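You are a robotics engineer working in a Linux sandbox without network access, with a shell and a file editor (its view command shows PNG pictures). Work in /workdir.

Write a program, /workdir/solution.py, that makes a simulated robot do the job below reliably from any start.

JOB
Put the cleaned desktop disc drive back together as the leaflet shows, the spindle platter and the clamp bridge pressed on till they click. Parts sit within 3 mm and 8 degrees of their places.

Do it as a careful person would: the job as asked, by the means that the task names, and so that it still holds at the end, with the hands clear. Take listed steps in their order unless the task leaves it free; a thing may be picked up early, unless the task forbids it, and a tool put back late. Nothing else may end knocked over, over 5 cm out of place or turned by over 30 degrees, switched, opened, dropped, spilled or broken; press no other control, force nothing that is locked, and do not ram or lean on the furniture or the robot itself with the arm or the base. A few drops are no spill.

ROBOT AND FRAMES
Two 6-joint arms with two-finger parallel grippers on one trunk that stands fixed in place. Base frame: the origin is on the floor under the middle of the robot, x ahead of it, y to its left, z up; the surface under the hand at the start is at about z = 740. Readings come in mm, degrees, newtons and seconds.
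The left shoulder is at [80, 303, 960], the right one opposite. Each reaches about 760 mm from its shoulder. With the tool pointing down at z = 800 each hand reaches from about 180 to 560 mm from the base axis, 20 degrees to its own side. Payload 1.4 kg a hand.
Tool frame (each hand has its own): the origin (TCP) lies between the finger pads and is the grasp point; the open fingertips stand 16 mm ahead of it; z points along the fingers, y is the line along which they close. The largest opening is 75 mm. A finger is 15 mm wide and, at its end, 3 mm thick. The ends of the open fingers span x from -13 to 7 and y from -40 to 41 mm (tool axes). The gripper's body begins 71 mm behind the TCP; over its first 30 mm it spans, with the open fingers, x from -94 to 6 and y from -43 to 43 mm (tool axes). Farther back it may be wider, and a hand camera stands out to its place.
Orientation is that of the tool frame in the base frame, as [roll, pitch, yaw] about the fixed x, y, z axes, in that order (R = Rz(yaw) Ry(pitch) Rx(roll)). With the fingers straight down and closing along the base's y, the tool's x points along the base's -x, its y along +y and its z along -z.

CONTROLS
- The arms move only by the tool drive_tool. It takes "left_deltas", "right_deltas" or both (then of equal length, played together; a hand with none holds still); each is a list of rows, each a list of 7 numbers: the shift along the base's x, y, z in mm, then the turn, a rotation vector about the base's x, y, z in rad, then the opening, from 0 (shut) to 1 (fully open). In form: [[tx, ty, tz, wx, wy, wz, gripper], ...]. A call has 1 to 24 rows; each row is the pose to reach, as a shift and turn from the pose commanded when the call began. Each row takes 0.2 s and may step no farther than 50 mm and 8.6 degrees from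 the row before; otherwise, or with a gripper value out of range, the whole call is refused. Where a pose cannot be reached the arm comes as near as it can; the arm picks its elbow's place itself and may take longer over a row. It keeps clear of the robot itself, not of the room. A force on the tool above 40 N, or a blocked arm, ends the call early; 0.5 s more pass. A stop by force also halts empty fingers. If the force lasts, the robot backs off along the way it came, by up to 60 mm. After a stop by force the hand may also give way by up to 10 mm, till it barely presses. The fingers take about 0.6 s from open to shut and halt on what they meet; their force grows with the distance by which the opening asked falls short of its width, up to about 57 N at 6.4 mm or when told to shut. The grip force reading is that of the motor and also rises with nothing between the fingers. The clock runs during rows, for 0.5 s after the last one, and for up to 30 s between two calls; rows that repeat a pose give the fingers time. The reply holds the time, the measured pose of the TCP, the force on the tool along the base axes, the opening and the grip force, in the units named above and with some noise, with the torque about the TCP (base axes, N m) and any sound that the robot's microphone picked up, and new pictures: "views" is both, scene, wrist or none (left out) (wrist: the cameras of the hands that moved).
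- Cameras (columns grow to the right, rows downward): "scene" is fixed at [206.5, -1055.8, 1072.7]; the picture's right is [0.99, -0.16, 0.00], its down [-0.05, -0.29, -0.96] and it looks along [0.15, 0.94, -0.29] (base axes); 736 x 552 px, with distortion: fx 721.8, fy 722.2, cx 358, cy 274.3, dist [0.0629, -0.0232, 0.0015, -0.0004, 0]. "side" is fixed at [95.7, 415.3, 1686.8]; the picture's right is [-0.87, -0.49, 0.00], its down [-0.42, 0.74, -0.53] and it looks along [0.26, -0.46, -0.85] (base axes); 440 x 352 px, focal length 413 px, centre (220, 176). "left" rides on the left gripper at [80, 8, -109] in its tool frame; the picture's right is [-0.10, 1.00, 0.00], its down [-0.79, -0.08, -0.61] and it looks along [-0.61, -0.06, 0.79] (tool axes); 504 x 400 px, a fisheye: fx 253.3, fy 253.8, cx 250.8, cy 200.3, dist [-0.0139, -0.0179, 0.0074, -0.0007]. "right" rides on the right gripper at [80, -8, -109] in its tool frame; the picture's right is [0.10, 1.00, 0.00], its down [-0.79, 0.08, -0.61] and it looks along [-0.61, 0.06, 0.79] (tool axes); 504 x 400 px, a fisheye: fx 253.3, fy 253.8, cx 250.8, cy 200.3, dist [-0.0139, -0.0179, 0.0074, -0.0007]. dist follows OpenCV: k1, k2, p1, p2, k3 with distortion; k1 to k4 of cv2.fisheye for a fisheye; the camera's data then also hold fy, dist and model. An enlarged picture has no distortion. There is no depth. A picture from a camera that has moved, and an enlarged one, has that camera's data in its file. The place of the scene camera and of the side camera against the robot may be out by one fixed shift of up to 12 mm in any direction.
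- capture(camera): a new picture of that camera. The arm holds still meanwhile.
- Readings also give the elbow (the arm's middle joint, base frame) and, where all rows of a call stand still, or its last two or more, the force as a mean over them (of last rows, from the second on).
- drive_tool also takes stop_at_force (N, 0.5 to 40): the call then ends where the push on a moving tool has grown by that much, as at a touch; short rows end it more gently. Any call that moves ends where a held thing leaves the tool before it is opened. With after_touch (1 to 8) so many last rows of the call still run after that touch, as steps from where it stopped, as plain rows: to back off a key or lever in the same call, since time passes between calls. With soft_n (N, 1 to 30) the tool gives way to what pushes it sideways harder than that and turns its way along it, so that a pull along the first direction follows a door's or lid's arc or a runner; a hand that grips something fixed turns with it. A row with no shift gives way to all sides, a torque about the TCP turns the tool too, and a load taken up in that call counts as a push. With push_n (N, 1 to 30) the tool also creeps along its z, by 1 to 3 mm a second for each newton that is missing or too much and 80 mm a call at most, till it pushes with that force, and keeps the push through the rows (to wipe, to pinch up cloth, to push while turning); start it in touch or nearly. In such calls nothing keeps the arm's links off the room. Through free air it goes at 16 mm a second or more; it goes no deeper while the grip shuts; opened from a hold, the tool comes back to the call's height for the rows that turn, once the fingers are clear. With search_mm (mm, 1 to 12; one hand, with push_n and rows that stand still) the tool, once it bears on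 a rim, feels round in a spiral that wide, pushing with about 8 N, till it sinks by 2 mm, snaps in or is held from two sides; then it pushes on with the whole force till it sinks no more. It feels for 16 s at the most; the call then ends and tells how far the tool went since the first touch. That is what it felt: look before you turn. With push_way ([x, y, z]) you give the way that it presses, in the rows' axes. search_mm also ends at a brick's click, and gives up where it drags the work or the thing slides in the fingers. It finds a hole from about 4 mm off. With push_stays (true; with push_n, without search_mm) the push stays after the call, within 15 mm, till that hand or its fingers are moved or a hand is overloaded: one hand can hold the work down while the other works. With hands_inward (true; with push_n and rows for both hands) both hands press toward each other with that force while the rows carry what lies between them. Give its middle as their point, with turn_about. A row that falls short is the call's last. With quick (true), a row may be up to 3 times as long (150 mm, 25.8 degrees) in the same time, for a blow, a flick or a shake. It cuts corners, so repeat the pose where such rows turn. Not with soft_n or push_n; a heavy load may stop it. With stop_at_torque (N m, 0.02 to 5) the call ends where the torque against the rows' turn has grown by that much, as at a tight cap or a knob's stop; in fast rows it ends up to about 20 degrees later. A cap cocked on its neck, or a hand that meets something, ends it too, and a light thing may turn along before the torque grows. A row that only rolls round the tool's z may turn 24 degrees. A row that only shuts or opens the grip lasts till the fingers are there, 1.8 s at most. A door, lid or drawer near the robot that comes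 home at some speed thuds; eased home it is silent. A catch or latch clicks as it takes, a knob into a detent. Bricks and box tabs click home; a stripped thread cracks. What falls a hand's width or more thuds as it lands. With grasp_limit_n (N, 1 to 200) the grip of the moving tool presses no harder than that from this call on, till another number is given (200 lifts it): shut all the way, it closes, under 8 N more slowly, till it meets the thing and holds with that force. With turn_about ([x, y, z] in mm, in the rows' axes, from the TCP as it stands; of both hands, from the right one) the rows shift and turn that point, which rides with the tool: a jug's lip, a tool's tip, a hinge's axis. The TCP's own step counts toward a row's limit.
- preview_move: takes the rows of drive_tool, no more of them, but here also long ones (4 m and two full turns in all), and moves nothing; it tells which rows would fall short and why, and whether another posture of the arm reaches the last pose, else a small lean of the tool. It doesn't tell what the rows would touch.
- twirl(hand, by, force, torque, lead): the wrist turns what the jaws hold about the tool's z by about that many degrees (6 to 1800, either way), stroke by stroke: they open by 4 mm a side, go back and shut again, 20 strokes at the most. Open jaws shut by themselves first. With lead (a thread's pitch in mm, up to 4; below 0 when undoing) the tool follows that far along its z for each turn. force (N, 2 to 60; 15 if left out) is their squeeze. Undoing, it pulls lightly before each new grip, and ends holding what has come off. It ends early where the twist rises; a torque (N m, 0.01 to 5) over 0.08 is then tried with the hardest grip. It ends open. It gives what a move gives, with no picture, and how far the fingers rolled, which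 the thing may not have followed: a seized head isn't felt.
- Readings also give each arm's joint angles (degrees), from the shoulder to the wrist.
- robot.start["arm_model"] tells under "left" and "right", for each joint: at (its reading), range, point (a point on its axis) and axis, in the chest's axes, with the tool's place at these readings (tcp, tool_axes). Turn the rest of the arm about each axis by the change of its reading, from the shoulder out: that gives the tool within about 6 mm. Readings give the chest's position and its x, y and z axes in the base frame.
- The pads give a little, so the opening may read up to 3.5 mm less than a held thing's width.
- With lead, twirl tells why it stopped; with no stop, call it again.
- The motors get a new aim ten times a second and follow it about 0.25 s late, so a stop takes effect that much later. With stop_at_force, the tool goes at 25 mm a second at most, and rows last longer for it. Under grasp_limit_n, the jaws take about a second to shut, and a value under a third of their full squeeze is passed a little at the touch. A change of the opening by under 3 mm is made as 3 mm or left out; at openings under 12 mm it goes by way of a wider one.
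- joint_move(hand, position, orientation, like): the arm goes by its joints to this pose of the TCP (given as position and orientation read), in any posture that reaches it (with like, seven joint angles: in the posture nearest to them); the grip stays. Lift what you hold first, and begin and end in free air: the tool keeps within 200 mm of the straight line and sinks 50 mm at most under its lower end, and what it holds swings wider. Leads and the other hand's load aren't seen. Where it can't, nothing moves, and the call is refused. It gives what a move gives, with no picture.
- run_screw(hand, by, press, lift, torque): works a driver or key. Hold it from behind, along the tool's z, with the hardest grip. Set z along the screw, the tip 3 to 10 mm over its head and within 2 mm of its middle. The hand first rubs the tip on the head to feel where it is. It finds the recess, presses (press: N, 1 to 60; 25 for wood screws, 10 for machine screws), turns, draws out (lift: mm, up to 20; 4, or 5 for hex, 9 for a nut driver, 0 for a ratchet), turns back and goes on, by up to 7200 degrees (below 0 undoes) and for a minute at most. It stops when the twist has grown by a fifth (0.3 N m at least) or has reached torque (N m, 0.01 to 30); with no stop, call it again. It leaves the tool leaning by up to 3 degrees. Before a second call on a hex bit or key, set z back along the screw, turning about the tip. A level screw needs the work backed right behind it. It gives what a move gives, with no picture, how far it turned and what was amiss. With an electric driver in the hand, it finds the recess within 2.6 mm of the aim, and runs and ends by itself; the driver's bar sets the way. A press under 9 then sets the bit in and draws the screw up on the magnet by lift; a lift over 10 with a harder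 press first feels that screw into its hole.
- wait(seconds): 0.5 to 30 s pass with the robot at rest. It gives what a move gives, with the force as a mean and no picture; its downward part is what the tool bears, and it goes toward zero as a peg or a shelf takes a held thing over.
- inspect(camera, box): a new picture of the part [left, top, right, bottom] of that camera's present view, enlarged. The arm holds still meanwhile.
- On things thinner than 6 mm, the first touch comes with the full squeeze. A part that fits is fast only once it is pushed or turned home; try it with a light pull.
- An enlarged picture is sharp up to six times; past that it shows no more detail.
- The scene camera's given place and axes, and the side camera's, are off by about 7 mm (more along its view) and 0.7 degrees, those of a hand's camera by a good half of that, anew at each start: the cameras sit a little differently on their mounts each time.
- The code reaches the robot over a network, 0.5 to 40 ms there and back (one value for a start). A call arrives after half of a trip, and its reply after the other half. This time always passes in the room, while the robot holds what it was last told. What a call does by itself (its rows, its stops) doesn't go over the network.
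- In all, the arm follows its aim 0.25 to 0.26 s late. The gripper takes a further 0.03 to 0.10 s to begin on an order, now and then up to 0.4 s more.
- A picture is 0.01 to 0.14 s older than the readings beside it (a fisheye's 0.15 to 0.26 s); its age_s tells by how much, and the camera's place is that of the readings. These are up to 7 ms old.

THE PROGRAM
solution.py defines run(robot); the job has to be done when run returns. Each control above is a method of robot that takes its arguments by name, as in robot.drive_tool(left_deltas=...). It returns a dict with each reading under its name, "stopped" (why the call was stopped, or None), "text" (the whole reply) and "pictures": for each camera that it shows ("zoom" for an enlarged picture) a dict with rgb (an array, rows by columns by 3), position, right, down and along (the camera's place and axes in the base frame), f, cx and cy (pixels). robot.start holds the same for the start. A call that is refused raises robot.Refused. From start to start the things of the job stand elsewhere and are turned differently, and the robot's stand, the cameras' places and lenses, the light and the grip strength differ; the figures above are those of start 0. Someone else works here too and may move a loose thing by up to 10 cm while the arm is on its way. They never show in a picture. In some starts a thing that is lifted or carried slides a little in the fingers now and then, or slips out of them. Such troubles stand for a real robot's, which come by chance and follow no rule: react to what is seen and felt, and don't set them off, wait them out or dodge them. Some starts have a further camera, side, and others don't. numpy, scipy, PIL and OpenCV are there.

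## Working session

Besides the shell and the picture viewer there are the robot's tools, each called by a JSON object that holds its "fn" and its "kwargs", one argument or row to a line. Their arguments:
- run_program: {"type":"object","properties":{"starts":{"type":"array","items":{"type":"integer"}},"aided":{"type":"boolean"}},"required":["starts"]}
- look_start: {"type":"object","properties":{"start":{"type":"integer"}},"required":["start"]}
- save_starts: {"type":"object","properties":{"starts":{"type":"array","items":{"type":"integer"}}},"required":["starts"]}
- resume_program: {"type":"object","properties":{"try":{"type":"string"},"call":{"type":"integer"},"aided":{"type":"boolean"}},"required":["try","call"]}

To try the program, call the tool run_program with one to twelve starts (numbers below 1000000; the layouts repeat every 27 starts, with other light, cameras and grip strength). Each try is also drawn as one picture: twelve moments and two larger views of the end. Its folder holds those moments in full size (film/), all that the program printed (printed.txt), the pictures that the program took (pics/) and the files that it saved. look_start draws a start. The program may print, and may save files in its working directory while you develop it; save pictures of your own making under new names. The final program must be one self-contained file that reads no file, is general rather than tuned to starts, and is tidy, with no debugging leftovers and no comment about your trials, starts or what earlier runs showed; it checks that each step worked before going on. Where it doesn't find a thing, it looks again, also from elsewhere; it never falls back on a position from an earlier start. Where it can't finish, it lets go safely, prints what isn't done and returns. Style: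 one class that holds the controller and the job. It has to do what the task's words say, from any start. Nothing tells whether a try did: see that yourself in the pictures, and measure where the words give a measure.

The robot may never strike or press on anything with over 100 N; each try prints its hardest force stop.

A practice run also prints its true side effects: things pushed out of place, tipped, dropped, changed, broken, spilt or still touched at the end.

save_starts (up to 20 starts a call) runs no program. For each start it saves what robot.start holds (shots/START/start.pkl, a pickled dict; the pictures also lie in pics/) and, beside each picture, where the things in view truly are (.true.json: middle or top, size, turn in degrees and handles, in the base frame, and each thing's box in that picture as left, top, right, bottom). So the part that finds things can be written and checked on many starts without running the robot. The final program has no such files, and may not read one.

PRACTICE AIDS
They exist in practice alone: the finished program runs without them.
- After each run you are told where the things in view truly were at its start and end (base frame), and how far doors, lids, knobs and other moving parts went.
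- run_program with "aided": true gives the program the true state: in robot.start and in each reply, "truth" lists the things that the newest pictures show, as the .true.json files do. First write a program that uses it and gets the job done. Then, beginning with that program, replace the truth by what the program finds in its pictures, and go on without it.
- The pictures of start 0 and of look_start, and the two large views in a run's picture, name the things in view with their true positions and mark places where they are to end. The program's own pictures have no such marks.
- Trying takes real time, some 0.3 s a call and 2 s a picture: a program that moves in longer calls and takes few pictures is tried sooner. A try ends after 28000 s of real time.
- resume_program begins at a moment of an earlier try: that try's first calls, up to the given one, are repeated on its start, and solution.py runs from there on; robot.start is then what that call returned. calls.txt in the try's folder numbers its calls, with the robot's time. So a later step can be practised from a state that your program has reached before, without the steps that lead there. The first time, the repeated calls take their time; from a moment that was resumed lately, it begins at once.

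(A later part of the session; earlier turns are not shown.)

```bash
cd /workdir && cat src/a_geom.py src/b_parts.py
```

```text
import functools
import itertools
from types import SimpleNamespace as Record

import cv2
import numpy as np
from scipy import ndimage
from scipy.linalg import block_diag
from scipy.spatial.transform import Rotation


# ---------------------------------------------------------------- rigid poses

def rotation(vector):
    return cv2.Rodrigues(np.asarray(vector, float))[0]


def rotation_vector(matrix):
    if np.trace(matrix) > 2.999:
        skew = matrix - matrix.T
        return np.array([skew[2, 1], skew[0, 2], skew[1, 0]]) / 2
    return Rotation.from_matrix(matrix).as_rotvec()


def pose(position=(0, 0, 0), axes=None, yaw=0.0):
    """4x4 pose from a position and either its axes or a yaw in degrees."""
    matrix = np.eye(4)
    matrix[:3, :3] = rotation([0, 0, np.radians(yaw)]) if axes is None else axes
    matrix[:3, 3] = position
    return matrix


def inverse(matrix):
    return pose(-matrix[:3, :3].T @ matrix[:3, 3], matrix[:3, :3].T)


def apply(matrix, points):
    return np.asarray(points, float) @ matrix[:3, :3].T + matrix[:3, 3]


def nudged(matrix, step):
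    """The pose shifted and turned by a 6-vector given in its own axes."""
    return matrix @ pose(step[:3], rotation(step[3:]))


def step_between(first, second):
    relative = inverse(first) @ second
    return np.r_[relative[:3, 3], rotation_vector(relative[:3, :3])]


def shifted(matrix, shift):
    return pose(matrix[:3, 3] + shift, matrix[:3, :3])


def yaw_of(matrix):
    return np.degrees(np.arctan2(matrix[1, 0], matrix[0, 0]))


def tilt_of(matrix):
    return np.degrees(np.arccos(np.clip(matrix[2, 2], -1, 1)))


def unit(vectors):
    return vectors / (np.linalg.norm(vectors, axis=-1, keepdims=True) + 1e-12)


def spread(shift, turn):
    """Pose covariance from standard deviations in mm and degrees."""
    return np.diag(np.r_[np.ones(3) * shift, np.ones(3) * np.radians(turn)] ** 2)


# ---------------------------------------------------------------- solid models

BLOCK_EDGES = np.array([(0, 1), (1, 2), (2, 3), (3, 0), (4, 5), (5, 6), (6, 7), (7, 4),
                        (0, 4), (1, 5), (2, 6), (3, 7)])
BLOCK_FACES = np.array([(0, 3, 2), (4, 5, 6), (0, 1, 5), (1, 2, 6), (2, 3, 7), (3, 0, 4)])


def block(x, y, z, colour, top_x=None, top_y=None, frame=np.eye(4), edges=True):
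    """A box, tapered where its top face has a span of its own."""
    def face(xs, ys, height):
        (x0, x1), (y0, y1) = sorted(xs), sorted(ys)
        return [(x0, y0, height), (x1, y0, height), (x1, y1, height), (x0, y1, height)]
    corners = face(x, y, z[0]) + face(top_x or x, top_y or y, z[1])
    return Record(corners=apply(frame, corners), colour=colour, edges=edges)


def cone(centre, z, radius, colour, top=None, edges=True):
    """An upright cylinder, or a cone where its top has a radius of its own."""
    shape = (*centre, *z, radius, radius if top is None else top)
    return Record(shape=shape, colour=colour, edges=edges)


def disc(centre, z, radius, colour):
    """A painted circle or the mouth of a hole."""
    return cone(centre, (z - 0.02, z + 0.02), radius, colour)


def model(*solids, grain=0.0, window=None, stretch=np.eye(3)):
    """Solids made ready for ray casting.

    grain: the pitch of any teeth on their edges; window: the corners of a cut through the round ones;
    stretch: a matrix that deforms them all.
    """
    blocks = [s for s in solids if hasattr(s, 'corners')]
    cones = [s for s in solids if hasattr(s, 'shape')]
    corners = np.array([s.corners for s in blocks]).reshape(-1, 8, 3)
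    a, b, c = (corners[:, BLOCK_FACES[:, i]] for i in range(3))
    normals = unit(np.cross(b - a, c - b))
    shapes = np.array([s.shape for s in cones], float).reshape(-1, 6)
    points = [corners.reshape(-1, 3)]
    for x, y, z0, z1, r0, r1 in shapes:
        points.append([(x + r * np.cos(t), y + r * np.sin(t), z)
                       for z, r in ((z0, r0), (z1, r1)) for t in np.arange(12) * np.pi / 6])
    points = np.vstack(points)
    low, high = points.min(0), points.max(0)
    return Record(
        normals=normals, offsets=(normals * a).sum(-1), shapes=shapes, points=points, grain=grain, window=window,
        stretch=stretch, shrink=np.linalg.inv(stretch),
        colours=np.array([s.colour for s in blocks + cones], float),
        segments=corners[[s.edges for s in blocks]][:, BLOCK_EDGES].reshape(-1, 2, 3),
        outlined=shapes[[s.edges for s in cones]], low=low, high=high, centre=(low + high) / 2,
        radius=np.linalg.norm(points - (low + high) / 2, axis=1).max())


def cast_on_model(body, origin, rays):
    """Distance, solid and surface normal where unit rays first meet a model."""
    origin, rays = body.shrink @ origin, rays @ body.shrink.T
    index, distances = np.arange(len(rays)), []
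    with np.errstate(divide='ignore', invalid='ignore'):
        if len(body.normals):
            slope = (body.normals.reshape(-1, 3) @ rays.T).reshape(-1, 6, len(rays))
            reach = (body.offsets - body.normals @ origin)[:, :, None] / slope
            entry = np.where(slope < 0, reach, -np.inf)
            enter, leave = entry.max(1), np.where(slope >= 0, reach, np.inf).min(1)
            distances.append(np.where((enter < leave) & (enter > 0), enter, np.inf))
        if len(body.shapes):
            x, y, z0, z1, r0, r1 = body.shapes.T[:, :, None]
            taper = (r1 - r0) / (z1 - z0)
            ox, oy, radius = origin[0] - x, origin[1] - y, r0 + taper * (origin[2] - z0)
            a = rays[:, 0] ** 2 + rays[:, 1] ** 2 - (taper * rays[:, 2]) ** 2
            b = ox * rays[:, 0] + oy * rays[:, 1] - radius * taper * rays[:, 2]
            c = ox ** 2 + oy ** 2 - radius ** 2
            ta, tb = (z0 - origin[2]) / rays[:, 2], (z1 - origin[2]) / rays[:, 2]
            near, far = np.minimum(ta, tb), np.maximum(ta, tb)
            on_cap = (a * near + 2 * b) * near + c <= 0
            side = (-b - np.sqrt(b * b - a * c)) / a
            hit = np.where(on_cap, near, np.where((side > near) & (side < far), side, np.inf))
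            if body.window:
                spots = origin[:2] + hit[..., None] * rays[:, :2]
                hit[((spots > body.window[0]) & (spots < body.window[1])).all(2)] = np.inf
            distances.append(np.where(hit > 0, hit, np.inf))
    distances = np.vstack(distances)
    solid = distances.argmin(0)
    distance = distances[solid, index]
    normals = np.zeros((len(rays), 3))
    on_block = (solid < len(body.normals)) & np.isfinite(distance)
    if on_block.any():
        k = solid[on_block]
        normals[on_block] = body.normals[k, entry[k, :, index[on_block]].argmax(1)]
    on_cone = (solid >= len(body.normals)) & np.isfinite(distance)
    if on_cone.any():
        k = solid[on_cone] - len(body.normals)
        outward = unit((origin + rays[on_cone] * distance[on_cone, None])[:, :2] - body.shapes[k, :2])
        normals[on_cone] = np.where(on_cap[k, index[on_cone], None],
                                    -np.sign(rays[on_cone, 2:]) * [0, 0, 1],
                                    unit(np.c_[outward, -taper[k, 0]]))
    return distance, solid, normals


def cast(scene, rays):
    """Distance, log colour and owner seen along rays; scene = [(model, pose in the camera)]."""
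    distance = np.full(len(rays), np.inf)
    colour = np.tile(np.array(TABLE_BLUE, float), (len(rays), 1))
    owner = np.full(len(rays), -1)
    for number, (body, place) in enumerate(scene):
        centre = apply(place, body.centre)
        near = np.flatnonzero(centre @ centre - (rays @ centre) ** 2 < (body.radius + 1) ** 2)
        if len(near):
            found, solid, normals = cast_on_model(body, inverse(place)[:3, 3], rays[near] @ place[:3, :3])
            front = found < distance[near]
            shade = 0.6 + 0.4 * np.abs(normals[front, 2:])
            distance[near[front]] = found[front]
            colour[near[front]] = body.colours[solid[front]] * shade
            owner[near[front]] = number
    return distance, np.log(colour + DARK_LEVEL), owner


def outline(body, eye, spacing):
    """Points and tangents on every edge and silhouette line of a model seen from eye."""
    eye, segments, points, tangents = body.shrink @ eye, [body.segments], [], []
    for x, y, z0, z1, r0, r1 in body.outlined:
        for z, r in ((z1, r1), (z0, r0))[:1 + (z1 - z0 > 0.1)]:
            count = int(max(2 * np.pi * r / spacing, 4 * r ** 0.5))
            angle = (np.arange(count) + 0.5) * 2 * np.pi / max(count, 1)
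            points.append(np.c_[x + r * np.cos(angle), y + r * np.sin(angle), np.full(count, z)])
            tangents.append(np.c_[-np.sin(angle), np.cos(angle), np.zeros(count)])
        ratio = (r0 + (r1 - r0) / (z1 - z0) * (eye[2] - z0)) / (np.hypot(eye[0] - x, eye[1] - y) + 1e-9)
        if z1 - z0 > 0.5 and abs(ratio) < 1:
            for angle in np.arctan2(eye[1] - y, eye[0] - x) + np.arccos(ratio) * np.array([-1, 1]):
                segments.append([[(x + r * np.cos(angle), y + r * np.sin(angle), z)
                                  for z, r in ((z0, r0), (z1, r1))]])
    segments = np.vstack(segments)
    run = segments[:, 1] - segments[:, 0]
    counts = np.floor(np.linalg.norm(run, axis=1) / spacing + 0.63).astype(int)
    which = np.repeat(np.arange(len(run)), counts)
    along = (np.arange(len(which)) - np.repeat(np.cumsum(counts) - counts, counts) + 0.5) / counts[which]
    points.append(segments[which, 0] + run[which] * along[:, None])
    tangents.append(unit(run[which]))
    return np.vstack(points) @ body.stretch.T, np.vstack(tangents) @ body.stretch.T


# ---------------------------------------------------------------- the drive's parts
# Lengths are in mm. Each model stands on its origin; the chassis has its gears towards -y.

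TABLE_Z = 740.0
TABLE_BLUE, PINK = (85, 120, 150), (165, 100, 112)
BLACK, DARK, HOLE = (42, 42, 43), (56, 56, 57), (40, 52, 64)
GREY, STEEL, WHITE, BEIGE = (105, 110, 114), (150, 153, 156), (200, 204, 195), (172, 172, 152)
RED, ORANGE, YELLOW, GOLD = (175, 50, 48), (195, 105, 35), (195, 165, 40), (175, 140, 60)
GREEN, BLUE, LENS = (45, 105, 62), (35, 75, 150), (70, 150, 205)

POSTS = [(x, y) for y in (62, -22) for x in (-38, 38)]
GEARS = {'yellow gear': (24, 14, YELLOW), 'red gear': (-2, 10, RED), 'white gear': (-32, 18, WHITE)}
GEAR_ROW, SPINDLE_ROW = -58.1, -8


def dim(colour, share):
    return tuple(share * np.array(colour))


def pin(centre, foot, shoulder, tip, radius, colour):
    return [cone(centre, (foot, shoulder), radius, colour),
            cone(centre, (shoulder, tip), radius, colour, top=0.3 * radius)]


def chassis_model():
    solids = [block((-73, 73), (-85, 85), (0.6, 3), STEEL),
              block((-58.2, 58.2), (-85, -82.2), (3, 25.6), BLACK),
              block((-73, 73), (82, 85), (3, 30.7), BLACK),
              block((-73, 73), (82, 85), (30.7, 33.6), BLACK, top_y=(84.8, 85))]
    for side in (-1, 1):
        solids.append(block((side * 58.2, side * 73), (-85, 82), (3, 26.4), BLACK))
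        for span, top in (((-76.1, -62.1), 33.7), ((-28.1, 12), 36.6), ((60, 76), 33.7)):
            solids += [block((side * 65.1, side * 73), span, (26.4, top - 3.5), BLACK),
                       block((side * 65.1, side * 73), span, (top - 3.5, top), BLACK,
                             top_x=(side * 66.8, side * 73))]
        solids += pin((side * 69.5, SPINDLE_ROW), 36.6, 40.6, 43.8, 1.7, STEEL)
        solids.append(block((side * 12, side * 24), (-8, 46), (3, 3.3), DARK))
        solids += pin((side * 20, 40), 3.3, 7.6, 11.4, 1.7, BLACK)
    for post in POSTS:
        solids += [cone(post, (3, 3.6), 5.45, BLACK)] + pin(post, 3.6, 16.4, 21.3, 2.5, BLACK)
    for x, radius, colour in GEARS.values():
        centre = (x, GEAR_ROW)
        solids += [disc(centre, 3.02, 0.91 * radius, colour), cone(centre, (3, 3.6), 4.9, BLACK)]
        solids += pin(centre, 3.6, 17.7, 21.8, 2.0, GREY)
    return model(*solids)


def board_model():
    solids = [block((-26.8, 26.8), (-29.8, 29.8), (0, 1.6), GREEN), block((-13, 13), (-8, 6), (1.6, 8), WHITE),
              block((-9, 9), (14.1, 24.9), (1.6, 3), BLACK), block((-8, 8), (-26, -12), (1.6, 3), BLACK)]
    for x in (-20, 20):
        solids += [disc((x, 20), 1.8, 4.5, WHITE), disc((x, 20), 1.83, 2.3, HOLE)]
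    return model(*solids)


def damper_model():
    return model(cone((0, 0), (0.2, 3.1), 6.5, BLUE), cone((0, 0), (3.1, 5.9), 5.5, BLUE, edges=False),
                 cone((0, 0), (5.9, 8.7), 6.5, BLUE), disc((0, 0), 9, 2.93, dim(BLUE, 0.3)))


def gear_model(radius, colour):
    teeth = np.add(dim(colour, 0.5), dim(TABLE_BLUE, 0.4))
    return model(cone((0, 0), (0, 5), radius + 1.55, teeth), disc((0, 0), 5, radius + 0.1, colour),
                 cone((0, 0), (5, 14.7), 6.5, colour), disc((0, 0), 15, 2.35, dim(colour, 0.25)), grain=3.3)


def deck_model():
    solids = [block((-47.8, 47.8), (-50.8, 50.8), (0.6, 1.2), STEEL),
              cone((0, -27), (1.2, 8.75), 13, dim(STEEL, 0.75)), *pin((0, -27), 8.75, 14.3, 16.2, 1.5, STEEL),
              block((-14, 14), (-4, 40), (1.2, 1.4), DARK),
              block((-22, 22), (-7.9, -5), (1.2, 6.55), BLACK), block((-22, 22), (41.1, 44), (1.2, 6.55), BLACK)]
    solids += [disc((x, y - 19), 1.2, 3.26, HOLE) for x, y in POSTS]
    solids += [block((x - 1.4, x + 1.4), (-5, 41.1), (3, 5.6), STEEL, edges=False) for x in (-17, 17)]
    return model(*solids)


def platter_model():
    return model(cone((0, 0), (0, 7), 14, dim(BLACK, 0.8), edges=False), disc((0, 0), 0.1, 14, dim(BLACK, 0.8)),
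                 disc((0, 0), 7.2, 13.64, dim(GREY, 0.8)), disc((0, 0), 7.25, 10.45, BLACK),
                 cone((0, 0), (8.4, 11), 7.33, GOLD, top=5))


def pickup_model():
    return model(block((-22, 22), (-11, 11), (3.6, 8.6), GREY),
                 block((-13.5, 13.5), (-10.9, 10.9), (0, 3.6), GREY, top_x=(-15, 15), edges=False),
                 block((-7.05, 7.05), (-7.05, 7.05), (8.6, 9.55), BLACK), disc((0, 0), 9.7, 2.83, LENS),
                 block((11.1, 21.7), (-9.1, 9.1), (8.6, 9.1), ORANGE))


def loader_model():
    plate, (left, right), (front, rear) = (7.4, 13), (-25.8, 25.8), (-29.35, 68.05)
    rings = [disc((0, -3.5), 13 + 0.03 * layer, radius, dim(BEIGE, shade))
             for layer, (radius, shade) in enumerate([(61.4, 0.7), (60.5, 0.93), (41.1, 0.75), (40.5, 0.93)])]
    return model(block((-63.85, 63.85), (-84.35, -81.05), (0.8, 18.9), BEIGE),
                 block((left, right), (-81.05, front), plate, BEIGE), block((left, right), (rear, 85), plate, BEIGE),
                 block((-64, left), (-81.05, 85), plate, BEIGE), block((right, 64), (-81.05, 85), plate, BEIGE),
                 *rings, window=((left, front), (right, rear)))


def bridge_model():
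    solids = [block((-73, 73), (-20, 20), (1.2, 1.5), STEEL), disc((0, 0), 1.5, 13.95, dim(PINK, 0.8))]
    for side in (-1, 1):
        solids += [block((-61.9, 61.9), (side * 18.55, side * 20), (1.5, 7.25), STEEL),
                   disc((side * 69.45, 0), 1.5, 2.4, HOLE)]
    return model(*solids)


def clamp_model():
    return model(cone((0, 0), (0, 3.6), 11, GREY, top=13, edges=False), cone((0, 0), (3.6, 11.1), 16.5, ORANGE),
                 cone((0, 0), (11.1, 12.1), 16.5, ORANGE, top=15.7), disc((0, 0), 12.1, 6, dim(STEEL, 0.85)))


def gripper_model(opening):
    """The fingers and their carriage in the tool's frame."""
    solids = [block((-94, 6.5), (-43, 43), (-101, -56), DARK, edges=False)]
    sections = [(16, -5.7, 2.9), (-10, -24.4, 7.4), (-30, -38.8, 15.4), (-56, -94, 22)]
    for side, ((z1, x1, t1), (z0, x0, t0)) in itertools.product((-1, 1), zip(sections, sections[1:])):
        inner = side * opening / 2
        solids.append(block((x0, 6.5), (inner, inner + side * t0), (z0, z1), DARK,
                            top_x=(x1, 6.5), top_y=(inner, inner + side * t1), edges=z0 > -50))
    return model(*solids)


def grip(point, across, width, cost=0.0):
    """Where the fingertips reach down to, the yaw of their closing line and the width they meet."""
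    return Record(point=np.array(point, float), across=across, width=width, cost=cost)


def kind(name, body, grips, seats, entry=0, turns=(0,), pinch=75, rest=0, slant=0.3, base='chassis',
         clicks=False, match=0.7):
    """A kind of part.

    seats: its places on the base part; entry: the height over a seat at which it is still free;
    turns: the yaws at which it looks the same, None if round; rest: the height of its pad, if any;
    slant: how far from level it may lie.
    """
    return Record(name=name, body=body, grips=grips, seats=[pose(seat) for seat in seats], entry=entry,
                  turns=turns, pinch=pinch, rest=rest, slant=slant, base=base, clicks=clicks, match=match,
                  lie=spread((0, 0, 5 if rest else 0.3), (slant, slant, 0)))


def drive_parts():
    """The chassis and then the kinds of part in the leaflet's order."""
    walls = [grip((x, y, 11), 0, 14.8, cost=abs(y) / 60) for x in (-65.6, 65.6) for y in (-42, 0, 36)]
    walls += [grip((0, y, 11), 90, 3, cost=1.0) for y in (-83.6, 83.5)]
    motor = [grip((0, -27, 2.4), across, 26, cost=0.3 * bool(across)) for across in (0, 25, -25, 50, -50)]
    frame = [grip((x, 18, 2.4), 90, 52, cost=0.5 + abs(x) / 50) for x in (0, -14, 14)]
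    strips = [grip((x, y, 8.6), 0, 38.2, cost=0.4) for x in (-44.9, 44.9) for y in (-15, 36)]
    gears = [kind(name, gear_model(radius, colour), [grip((0, 0, 6.8), 0, 13)], [(x, GEAR_ROW, 3.6)],
                  entry=18.2, turns=None, match=0.6) for name, (x, radius, colour) in GEARS.items()]
    return [
        kind('chassis', chassis_model(), walls, []),
        kind('board', board_model(), [grip((0, -1, 2.8), 0, 26), grip((0, -1, 3.6), 90, 14, cost=0.3)],
             [(0, 20, 3.3)], entry=8.1, rest=9, slant=1.5),
        kind('damper', damper_model(), [grip((0, 0, 2.5), 0, 13)], [(x, y, 3.6) for x, y in POSTS],
             entry=17.7, turns=None, pinch=1.2, match=0.55),
        *gears,
        kind('deck', deck_model(), motor + frame + [grip((0, -6.5, 2.4), 0, 44, cost=0.8)],
             [(0, 19, 12.6)], entry=8.7, rest=4, slant=5),
        kind('platter', platter_model(), [grip((0, 0, 2.2), 0, 28)], [(0, -27, 9.5)],
             entry=6.7, turns=None, base='deck', clicks=True),
        kind('pickup', pickup_model(), [grip((0, 0, 2.5), 90, 22), grip((0, 0, 4.4), 0, 44, cost=0.5)],
             [(0, 18.2, 2.1)], entry=4, base='deck'),
        kind('loader', loader_model(), [grip((0, -56.85, 8.6), 90, 55), grip((0, 76.5, 8.6), 90, 17, cost=0.6), *strips],
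             [(0, -4.3, 19.3)], entry=10.5, rest=7, slant=1.5),
        kind('bridge', bridge_model(), [grip((x, 0, 1.5), 90, 40, cost=abs(x) / 25) for x in (0, -25, 25)],
             [(0, SPINDLE_ROW, 36.6)], entry=7.2, turns=(0, 180), rest=9, slant=1.5, clicks=True),
        kind('clamp', clamp_model(), [grip((0, 0, 5.5), 0, 33)], [(0, 0, -2.1)],
             entry=6, turns=None, base='bridge'),
    ]
```

```bash
cd /workdir && cat src/c_fit.py src/d_arm.py
```

```text
# ---------------------------------------------------------------- fitting models to pictures

DARK_LEVEL = 12
COLOUR_METRIC = 2.5 * np.eye(3) - 2.0 / 3


def view_of(picture):
    """An enlarged picture, which has no distortion, made ready for fitting."""
    image = picture['rgb'].astype(np.float32)
    return Record(image=image, smooth=cv2.GaussianBlur(image, (0, 0), 0.7), f=picture['f'],
                  centre=np.array([picture['cx'], picture['cy']]) - 0.5,
                  size=np.array(image.shape[1::-1]), slopes={})


def project(view, points):
    return view.f * points[..., :2] / np.maximum(points[..., 2:], 1) + view.centre


def rays_through(view, pixels):
    return unit(np.c_[(pixels - view.centre) / view.f, np.ones(len(pixels))])


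def pixel_normals(view, place, points, tangents):
    pixels = project(view, apply(place, points))
    along = unit(project(view, apply(place, points + 0.1 * tangents)) - pixels)
    return pixels, np.c_[-along[:, 1], along[:, 0]]


def expected_edges(view, body, place, others, blur=1.0, gap=7.0, margin=0):
    """The edges of a model that should show, with the colour step across each."""
    scale = np.linalg.norm(apply(place, body.centre)) / view.f
    points, tangents = outline(body, inverse(place)[:3, 3], gap * scale)
    pixels, normals = pixel_normals(view, place, points, tangents)
    seen = apply(place, points)
    index = np.flatnonzero(np.all((pixels > 3 - margin) & (pixels < view.size - 4 + margin), 1) & (seen[:, 2] > 20))
    pixels, normals, depth = pixels[index], normals[index], np.linalg.norm(seen[index], axis=1)
    sides = np.vstack([pixels + blur * normals, pixels - blur * normals, pixels])
    distance, colour, owner = cast([(body, place)] + others, rays_through(view, sides))
    distance, owner, colour = distance.reshape(3, -1) - depth, owner.reshape(3, -1), colour.reshape(3, -1, 3)
    step = colour[0] - colour[1]
    slack = (0.25 + 3.5 * blur * depth / view.f) * np.where(owner[:2] == 0, 6, 2)
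    shown = (distance[2] > -0.15) & (distance[:2] > -slack).all(0)
    contrast = np.linalg.norm(step @ COLOUR_METRIC, axis=1)
    keep = np.flatnonzero(shown & (contrast > 0.03))
    return Record(index=index[keep], points=points[index[keep]], tangents=tangents[index[keep]],
                  pixels=pixels[keep], normals=normals[keep], step=step[keep],
                  weight=np.clip(contrast[keep] / 0.5, 0.2, 1), spacing=gap * scale, grain=body.grain / scale)


def slopes_at(view, level):
    """Slopes of the log colour in a picture shrunk level times, padded with zeros."""
    if level not in view.slopes:
        small = cv2.resize(view.image, None, fx=1 / level, fy=1 / level, interpolation=cv2.INTER_AREA)
        small = np.log(cv2.GaussianBlur(small, (0, 0), 0.9) + DARK_LEVEL) @ COLOUR_METRIC.astype(np.float32)
        dy, dx = np.gradient(small, axis=(0, 1))
        view.slopes[level] = np.pad(np.concatenate([dx, dy], 2), ((1, 1), (1, 1), (0, 0)))
    return view.slopes[level]


def best_shift(view, edges, pixels, reach, level):
    """Score and shift at which edges expected at these pixels agree best with the picture."""
    slopes = slopes_at(view, level)
    wanted = unit(edges.step @ COLOUR_METRIC)
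    wanted = np.c_[wanted * edges.normals[:, :1], wanted * edges.normals[:, 1:]].astype(np.float32)
    steps = np.arange(-int(reach / level) - 1, int(reach / level) + 2)
    cells = np.rint((pixels + 0.5) / level + 0.5).astype(int)
    columns = np.clip(cells[:, 0, None] + steps, 0, slopes.shape[1] - 1)
    rows = np.clip(cells[:, 1, None] + steps, 0, slopes.shape[0] - 1)
    patches = slopes.reshape(-1, 6).take(rows[:, :, None] * slopes.shape[1] + columns[:, None, :], axis=0)
    agree = (patches.reshape(len(cells), -1, 6) @ wanted[:, :, None])[..., 0]
    score = edges.weight @ np.clip(agree / 0.1, -0.5, 1) / (edges.weight.sum() + 3)
    row, column = divmod(int(score.argmax()), len(steps))
    return score.max(), level * np.array([steps[column], steps[row]], float)


def edge_candidates(view, edges, pixels, normals, reach):
    """Offsets and merits of the edges that the picture shows along each normal."""
    offsets = np.arange(-reach - 2.0, reach + 2.1, 0.5)
    along = np.c_[normals[:, 1], -normals[:, 0]]
    profile = 0
    asides = np.linspace(-1, 1, 7 if edges.grain else 3) * max(1.2, 0.43 * edges.grain)
    for aside in asides:
        grid = ((pixels + aside * along)[:, None] + offsets[:, None] * normals[:, None]).astype(np.float32)
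        profile = profile + cv2.remap(view.smooth, grid, None, cv2.INTER_CUBIC, borderMode=cv2.BORDER_REPLICATE)
    profile /= len(asides)
    strength = np.linalg.norm(profile[:, 2:] - profile[:, :-2], axis=2)
    before, middle, after = strength[:, 2:-4], strength[:, 3:-3], strength[:, 4:-2]
    step = (np.log(np.maximum(profile[:, 7:-1], 0) + DARK_LEVEL)
            - np.log(np.maximum(profile[:, 1:-7], 0) + DARK_LEVEL)) @ COLOUR_METRIC
    size = np.linalg.norm(step, axis=2)
    likeness = (unit(step) * unit(edges.step @ COLOUR_METRIC)[:, None]).sum(2)
    trust = edges.weight[:, None] ** 2
    merit = size ** 2 / (size ** 2 + 0.12 ** 2) * (trust * np.clip(0.45 + 0.7 * likeness, 0, 1) + (1 - trust) * 0.8)
    merit *= (middle >= before) & (middle > after) & (middle > 1.5)
    vertex = 0.25 * (before - after) / np.minimum(before - 2 * middle + after, -1e-6)
    return offsets[4:-4] + np.clip(vertex, -0.5, 0.5), merit


def pixel_jacobian(view, place, points, normals):
    """How far a small step of the pose moves each point along its picture normal."""
    seen = apply(place, points)
    pull = np.c_[normals, -(normals * seen[:, :2]).sum(1) / seen[:, 2]] * (view.f / seen[:, 2:])
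    pull = pull @ place[:3, :3]
    return np.c_[pull, np.cross(points, pull)]


def refine(view, body, place, prior, covariance, others, reach):
    """Pull a pose onto the picture's edges; gives the pose, its information and the match."""
    stiffness = np.linalg.inv(covariance)
    for reach in [r for r in (reach, reach / 2) if r > 3.5] + [3, 2]:
        edges = expected_edges(view, body, place, others, blur=max(1.0, reach / 5))
        if len(edges.points) < 8:
            return None
        pixels, normals = edges.pixels, edges.normals
        offsets, merit = edge_candidates(view, edges, pixels, normals, reach)
        rows = np.arange(len(pixels))
        scale = view.f / np.linalg.norm(apply(place, body.centre))
        share = edges.weight * min(1.0, 60 / edges.weight.sum())
        for width in reach * np.array([0.6, 0.45, 0.35, 0.3]):
            moved = ((project(view, apply(place, edges.points)) - pixels) * normals).sum(1)
            miss = offsets - moved[:, None]
            belief = merit * np.exp(-0.5 * (miss / width) ** 2)
            chosen = belief.argmax(1)
            miss, belief = miss[rows, chosen], belief[rows, chosen]
            weight = share * belief / (belief + 0.25) / (0.3 ** 2 + (0.07 * scale) ** 2 + (0.4 * width) ** 2)
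            jacobian = pixel_jacobian(view, place, edges.points, normals)
            information = jacobian.T @ (jacobian * weight[:, None])
            pull = jacobian.T @ (weight * miss)
            step = np.linalg.solve(information + stiffness, pull + stiffness @ step_between(place, prior))
            place = nudged(place, step)
    found = merit[rows, chosen] * np.exp(-0.5 * (miss / (0.9 + 0.08 * scale)) ** 2)
    middle = edges.points.mean(0)
    sight = np.r_[middle - inverse(place)[:3, 3], 0, 0, 0]
    vague = 0.04 + 0.25 / scale + 0.04 * body.grain
    scatter = np.cov(edges.points.T)
    turns = vague ** 2 * np.linalg.inv((np.trace(scatter) + 0.1) * np.eye(3) - scatter) * 2 / 3
    bias = adjoint(pose(middle)) @ (spread(0.1, 0.15) + block_diag(np.zeros((3, 3)), turns)) @ adjoint(pose(middle)).T
    bias += np.outer(sight, sight) * vague ** 2 / np.trace(scatter)
    return Record(place=place, bias=bias, information=information, pull=pull - information @ step, edges=edges,
                  match=edges.weight @ np.minimum(found / 0.6, 1) / edges.weight.sum(),
                  support=edges.weight.sum(), miss=miss, weight=weight, normals=normals)


def rough_fits(view, body, prior, covariance, others):
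    """Scored poses from a coarse search over the ways in which the prior may be wrong."""
    points = outline(body, inverse(prior)[:3, 3], body.radius / 10)[0]
    seen = apply(prior, points)
    points = points[(np.abs(project(view, seen) / view.size - 0.5) < 0.6).all(1) & (seen[:, 2] > 30)]
    if len(points) < 4:
        return []
    values, vectors = np.linalg.eigh(covariance)
    root = vectors * np.sqrt(np.maximum(values, 0))
    motion = np.stack([pixel_jacobian(view, prior, points, np.tile(axis, (len(points), 1))) @ root
                       for axis in np.eye(2)], 1)
    slide = motion.mean(0)
    _, warps, ways = np.linalg.svd((motion - slide).reshape(-1, 6) / np.sqrt(len(points)), full_matrices=False)
    reach = 3 * np.linalg.norm(slide, 2)
    size = np.linalg.norm(project(view, apply(prior, points)).std(0))
    if reach < 4 and warps[0] < 1.5:
        return [Record(score=0, start=prior, reach=4)]
    for level in range(1, 9):
        counts = np.minimum(np.rint(0.8 * warps[:3] / level), 3).astype(int)
        if (reach < 13 * level and np.prod(2 * counts + 1) <= 9) or size < 9 * (level + 1):
            break
    reach = min(reach, 24 * level)
    edges = expected_edges(view, body, prior, others, 1.2 * level, max(5.0, size / 6), reach / 2)
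    if len(edges.points) < 8:
        return []
    starts = []
    for guess in itertools.product(*(range(-n, n + 1) for n in counts)):
        guess = np.array(guess) * 2.5 * level / warps[:3]
        if guess @ guess < 9:
            place = nudged(prior, root @ (guess @ ways[:3]))
            pixels = project(view, apply(place, edges.points))
            middle = (pixels - edges.pixels).mean(0)
            score, shift = best_shift(view, edges, pixels - middle, reach, level)
            start = shifted(place, np.r_[shift - middle, 0] * apply(place, edges.points)[:, 2].mean() / view.f)
            starts.append(Record(score=score - 0.004 * guess @ guess, start=start,
                                 reach=np.clip(2.5 * level + 1, 4, 14)))
    return sorted(starts, key=lambda start: -start.score)[:2]


def fit(view, body, prior, covariance, others=(), yaws=(0,)):
    """Find a model near a prior pose in the camera's frame, trying it at the given extra yaws."""
    others, starts = list(others), []
    for yaw in yaws:
        turn = np.kron(np.eye(2), pose(yaw=yaw)[:3, :3])
        guess = prior @ pose(yaw=yaw), turn.T @ covariance @ turn
        starts += [(start, guess) for start in rough_fits(view, body, *guess, others)]
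    starts.sort(key=lambda entry: -entry[0].score)
    fits = [refine(view, body, start.start, *guess, others, start.reach)
            for start, guess in starts[:4] if start.score >= starts[0][0].score - 0.07]
    return max((f for f in fits if f), key=lambda f: f.match, default=None)


# ---------------------------------------------------------------- arms

JOINTS = [0, 1, 3, 4, 5, 6]
# An arm's unknown errors: joint zeros, joint gains, sag, its base, play at the tool, the camera's mount.
ZEROS, GAINS, SAG, BASE, PLAY, MOUNT = (slice(a, b) for a, b in zip((0, 6, 12, 15, 21, 27), (6, 12, 15, 21, 27, 33)))
ARM_DOUBTS = np.r_[np.radians([0.8, 1.0, 1.0, 3.5, 2.5, 4.5]), np.radians([0.9] * 6), np.radians([0.5] * 3),
                   [5, 4, 4], np.radians([0.2] * 3), [1.5] * 3, np.radians([0.35] * 3), [4.5] * 3, np.radians([0.5] * 3)]
MIDDLE_POSTURE = np.radians([0, 40, 75, 55, 90, 0])
# Friction keeps a motor short of its aim by a share of the move, up to a limit; a link trails its motor by the slack.
LAG_SHARE, LAG_LIMIT = np.array([0.6, 0.83, 0.35, 0.2, 0.85, 0.8]), np.radians([0.2, 0.49, 0.2, 0.13, 0.22, 0.2])
SLACK = np.radians([0.147, 0, 0, 0, 0.045, 0])


def turns_about(axis, angles):
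    """A stack of poses that turn about the x, y or z axis (0, 1, 2)."""
    poses = np.tile(np.eye(4), (*np.shape(angles), 1, 1))
    i, j = (axis + 1) % 3, (axis + 2) % 3
    poses[..., i, i] = poses[..., j, j] = np.cos(angles)
    poses[..., j, i], poses[..., i, j] = np.sin(angles), -np.sin(angles)
    return poses


def links_of(description, chest):
    """Link lengths and joint limits from the robot's description of an arm."""
    base, shoulder, elbow, wrist, swing, roll = np.array(description['point'])[JOINTS] + chest
    at, axis = np.radians(description['at'])[JOINTS], np.array(description['axis'][5])
    centre = swing + axis * ((roll - swing) @ axis)
    forearm = wrist - elbow
    return Record(base=np.r_[base[:2], shoulder[2]], shoulder=np.linalg.norm((shoulder - base)[:2]),
                  upper=np.linalg.norm(elbow - shoulder), fore=np.linalg.norm(forearm),
                  bend=at[1] + at[2] - np.arccos(unit(forearm)[2]), wrist=np.linalg.norm(centre - wrist),
                  hand=np.array(description['tool_axes']) @ (description['tcp'] + chest - centre),
                  limits=np.radians(description['range'])[JOINTS])


def link_spans(links, joints):
    """The outward and upward spans of the upper arm, the forearm and the wrist."""
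    slopes = np.cumsum(joints[..., 1:4], -1) - [0, links.bend, 0]
    lengths = [links.upper, links.fore, links.wrist]
    return np.sin(slopes) * lengths, np.cos(slopes) * lengths


def forward(links, joints):
    """Tool poses for joint angles, one or a stack of them."""
    out, up = link_spans(links, joints)
    tool = (turns_about(1, joints[..., 1:4].sum(-1)) @ turns_about(0, np.pi / 2 - joints[..., 4])
            @ turns_about(2, -joints[..., 5]))
    tool[..., 0, 3], tool[..., 2, 3] = links.shoulder + out.sum(-1), up.sum(-1)
    return pose(links.base) @ turns_about(2, -joints[..., 0]) @ tool @ pose(links.hand)


def backward(links, tools):
    """Joint angles that come nearest to tool poses, and the reach in mm that is left over."""
    wrist = pose(-links.base) @ tools @ pose(-links.hand)
    swing = -np.arctan2(wrist[..., 1, 3], wrist[..., 0, 3])
    wrist = turns_about(2, swing) @ wrist
    pitch = np.arctan2(wrist[..., 0, 2], wrist[..., 2, 2]) % (2 * np.pi)
    out = wrist[..., 0, 3] - links.shoulder - links.wrist * np.sin(pitch)
    up = wrist[..., 2, 3] - links.wrist * np.cos(pitch)
    span = np.hypot(out, up)
    fold = np.arccos(np.clip((span ** 2 - links.upper ** 2 - links.fore ** 2) / (2 * links.upper * links.fore), -1, 1))
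    lift = np.arctan2(out, up) - np.arctan2(links.fore * np.sin(fold), links.upper + links.fore * np.cos(fold))
    joints = np.stack([swing, lift, fold + links.bend, pitch - lift - fold - links.bend,
                       np.arccos(np.clip(-wrist[..., 1, 2], -1, 1)),
                       -np.arctan2(wrist[..., 1, 0], wrist[..., 1, 1])], -1)
    return joints, links.upper + links.fore - span


def first_doubt(links, joints):
    """The covariance of an arm's errors: they turn the tool by degrees, yet hardly shift it where it starts."""
    mix = np.diag(ARM_DOUBTS)
    swings = forward(links, joints + np.diag(ARM_DOUBTS[ZEROS]) / 100) - forward(links, joints)
    mix[BASE][:3, ZEROS] = -100 * swings[:, :3, 3].T
    return mix @ mix.T


def joint_errors(arm, joints, errors):
    levers = np.cumsum(link_spans(arm.links, joints)[0][..., ::-1], -1)[..., ::-1] / 400
    offsets = errors[ZEROS] + errors[GAINS] * (joints - MIDDLE_POSTURE)
    offsets[..., 1:4] += errors[SAG] * levers
    return offsets


def base_error(arm, errors):
    return nudged(pose(arm.links.base), errors[BASE]) @ pose(-arm.links.base)


def tool_at(arm, joints, errors=None):
    """Where the tool truly is at these joint readings."""
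    errors = arm.errors if errors is None else errors
    tool = forward(arm.links, joints + joint_errors(arm, joints, errors))
    return nudged(base_error(arm, errors) @ tool, errors[PLAY])


def joints_for(arm, tools):
    """The joint readings at which the tool truly has these poses, and the reach left over."""
    true, spare = backward(arm.links, nudged(inverse(base_error(arm, arm.errors)) @ tools, -arm.errors[PLAY]))
    joints = true - joint_errors(arm, true, arm.errors)
    joints = true - joint_errors(arm, joints, arm.errors)
    return joints, np.minimum(spare, span_left(arm.links, joints))


def aims_along(arm, path):
    """The motor angles that take the links along a path, and the aims that take the motors there."""
    def strokes(angles, now):
        return angles - np.vstack([now, now, now, now, angles])[:len(angles)]

    motors = path + SLACK * np.tanh(strokes(path, arm.joints) / np.radians(0.04))
    moves, lag = strokes(motors, arm.motors), 0
    for _ in range(12):
        lag = LAG_LIMIT * np.tanh(LAG_SHARE * (moves + lag) / LAG_LIMIT)
    return motors, motors + lag


def follow(arm, motors):
    """Take note of new motor angles and of the slack that they take up."""
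    arm.motors, arm.joints = motors, np.clip(arm.joints, motors - SLACK, motors + SLACK)


def joint_travel(first, second):
    return np.degrees(np.abs(first - second)) @ [1, 1, 1, 0.5, 0.4, 0.4]


def span_left(links, joints):
    fold = np.maximum(joints[..., 2] - links.bend, 0)
    return links.upper + links.fore - np.hypot(links.upper + links.fore * np.cos(fold), links.fore * np.sin(fold))


def posture_cost(arm, tools):
    """How awkward these tool poses are for an arm; infinite where it cannot hold them."""
    joints, spare = joints_for(arm, tools)
    both = np.stack([joints, joints + joint_errors(arm, joints, arm.errors)])
    margin = np.degrees(np.minimum(both - arm.links.limits[:, 0], arm.links.limits[:, 1] - both)).min(0)
    margin[..., 2] = np.inf
    across = -arm.side * tools[..., 1, 3]
    cost = ((np.maximum(0, 1 - margin / 20) ** 2).sum(-1) * 2 + np.maximum(0, 1 - spare / 35) ** 2 * 2
            + 0.15 * joints[..., 5] ** 2 + 1.0 * (joints[..., 4] - np.pi / 2) ** 2
            + np.maximum(0, across / 100) ** 2 * 0.5)
    return np.where((margin.min(-1) > 4) & (spare > 3) & (across < 170), cost, np.inf)


def fisheye_pixels(lens, points):
    across = np.hypot(points[:, 0], points[:, 1]) + 1e-9
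    angle = np.minimum(np.arctan2(across, points[:, 2]), 1.4)
    bent = angle * np.polyval([*lens['dist'][::-1], 1], angle ** 2)
    return points[:, :2] * (bent / across)[:, None] * [lens['f'], lens['fy']] + [lens['cx'], lens['cy']]


def fisheye_rays(lens, step):
    """The directions of a coarse grid of a wide picture's pixels."""
    rows, columns = np.mgrid[step / 2:len(lens['rgb']):step, step / 2:len(lens['rgb'][0]):step]
    x, y = (columns - lens['cx']) / lens['f'], (rows - lens['cy']) / lens['fy']
    bent = np.hypot(x, y) + 1e-9
    angle = bent / np.polyval([*lens['dist'][::-1], 1], bent ** 2)
    return np.dstack([x / bent * np.sin(angle), y / bent * np.sin(angle), np.cos(angle)])


def camera_place(picture):
    axes = np.c_[picture['right'], picture['down'], picture['along']]
    return pose(picture['position'], Rotation.from_matrix(axes).as_matrix())


def read_tool(reply, hand):
    axes = Rotation.from_euler('xyz', reply[hand + '_orientation'], degrees=True).as_matrix()
    return pose(reply[hand + '_position'], axes)


def adjoint(matrix):
    """Turns a small step given in a pose's own axes into the same step in the outer frame."""
    axes = matrix[:3, :3]
    return np.block([[axes, np.cross(matrix[:3, 3], axes.T).T], [np.zeros((3, 3)), axes]])
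```

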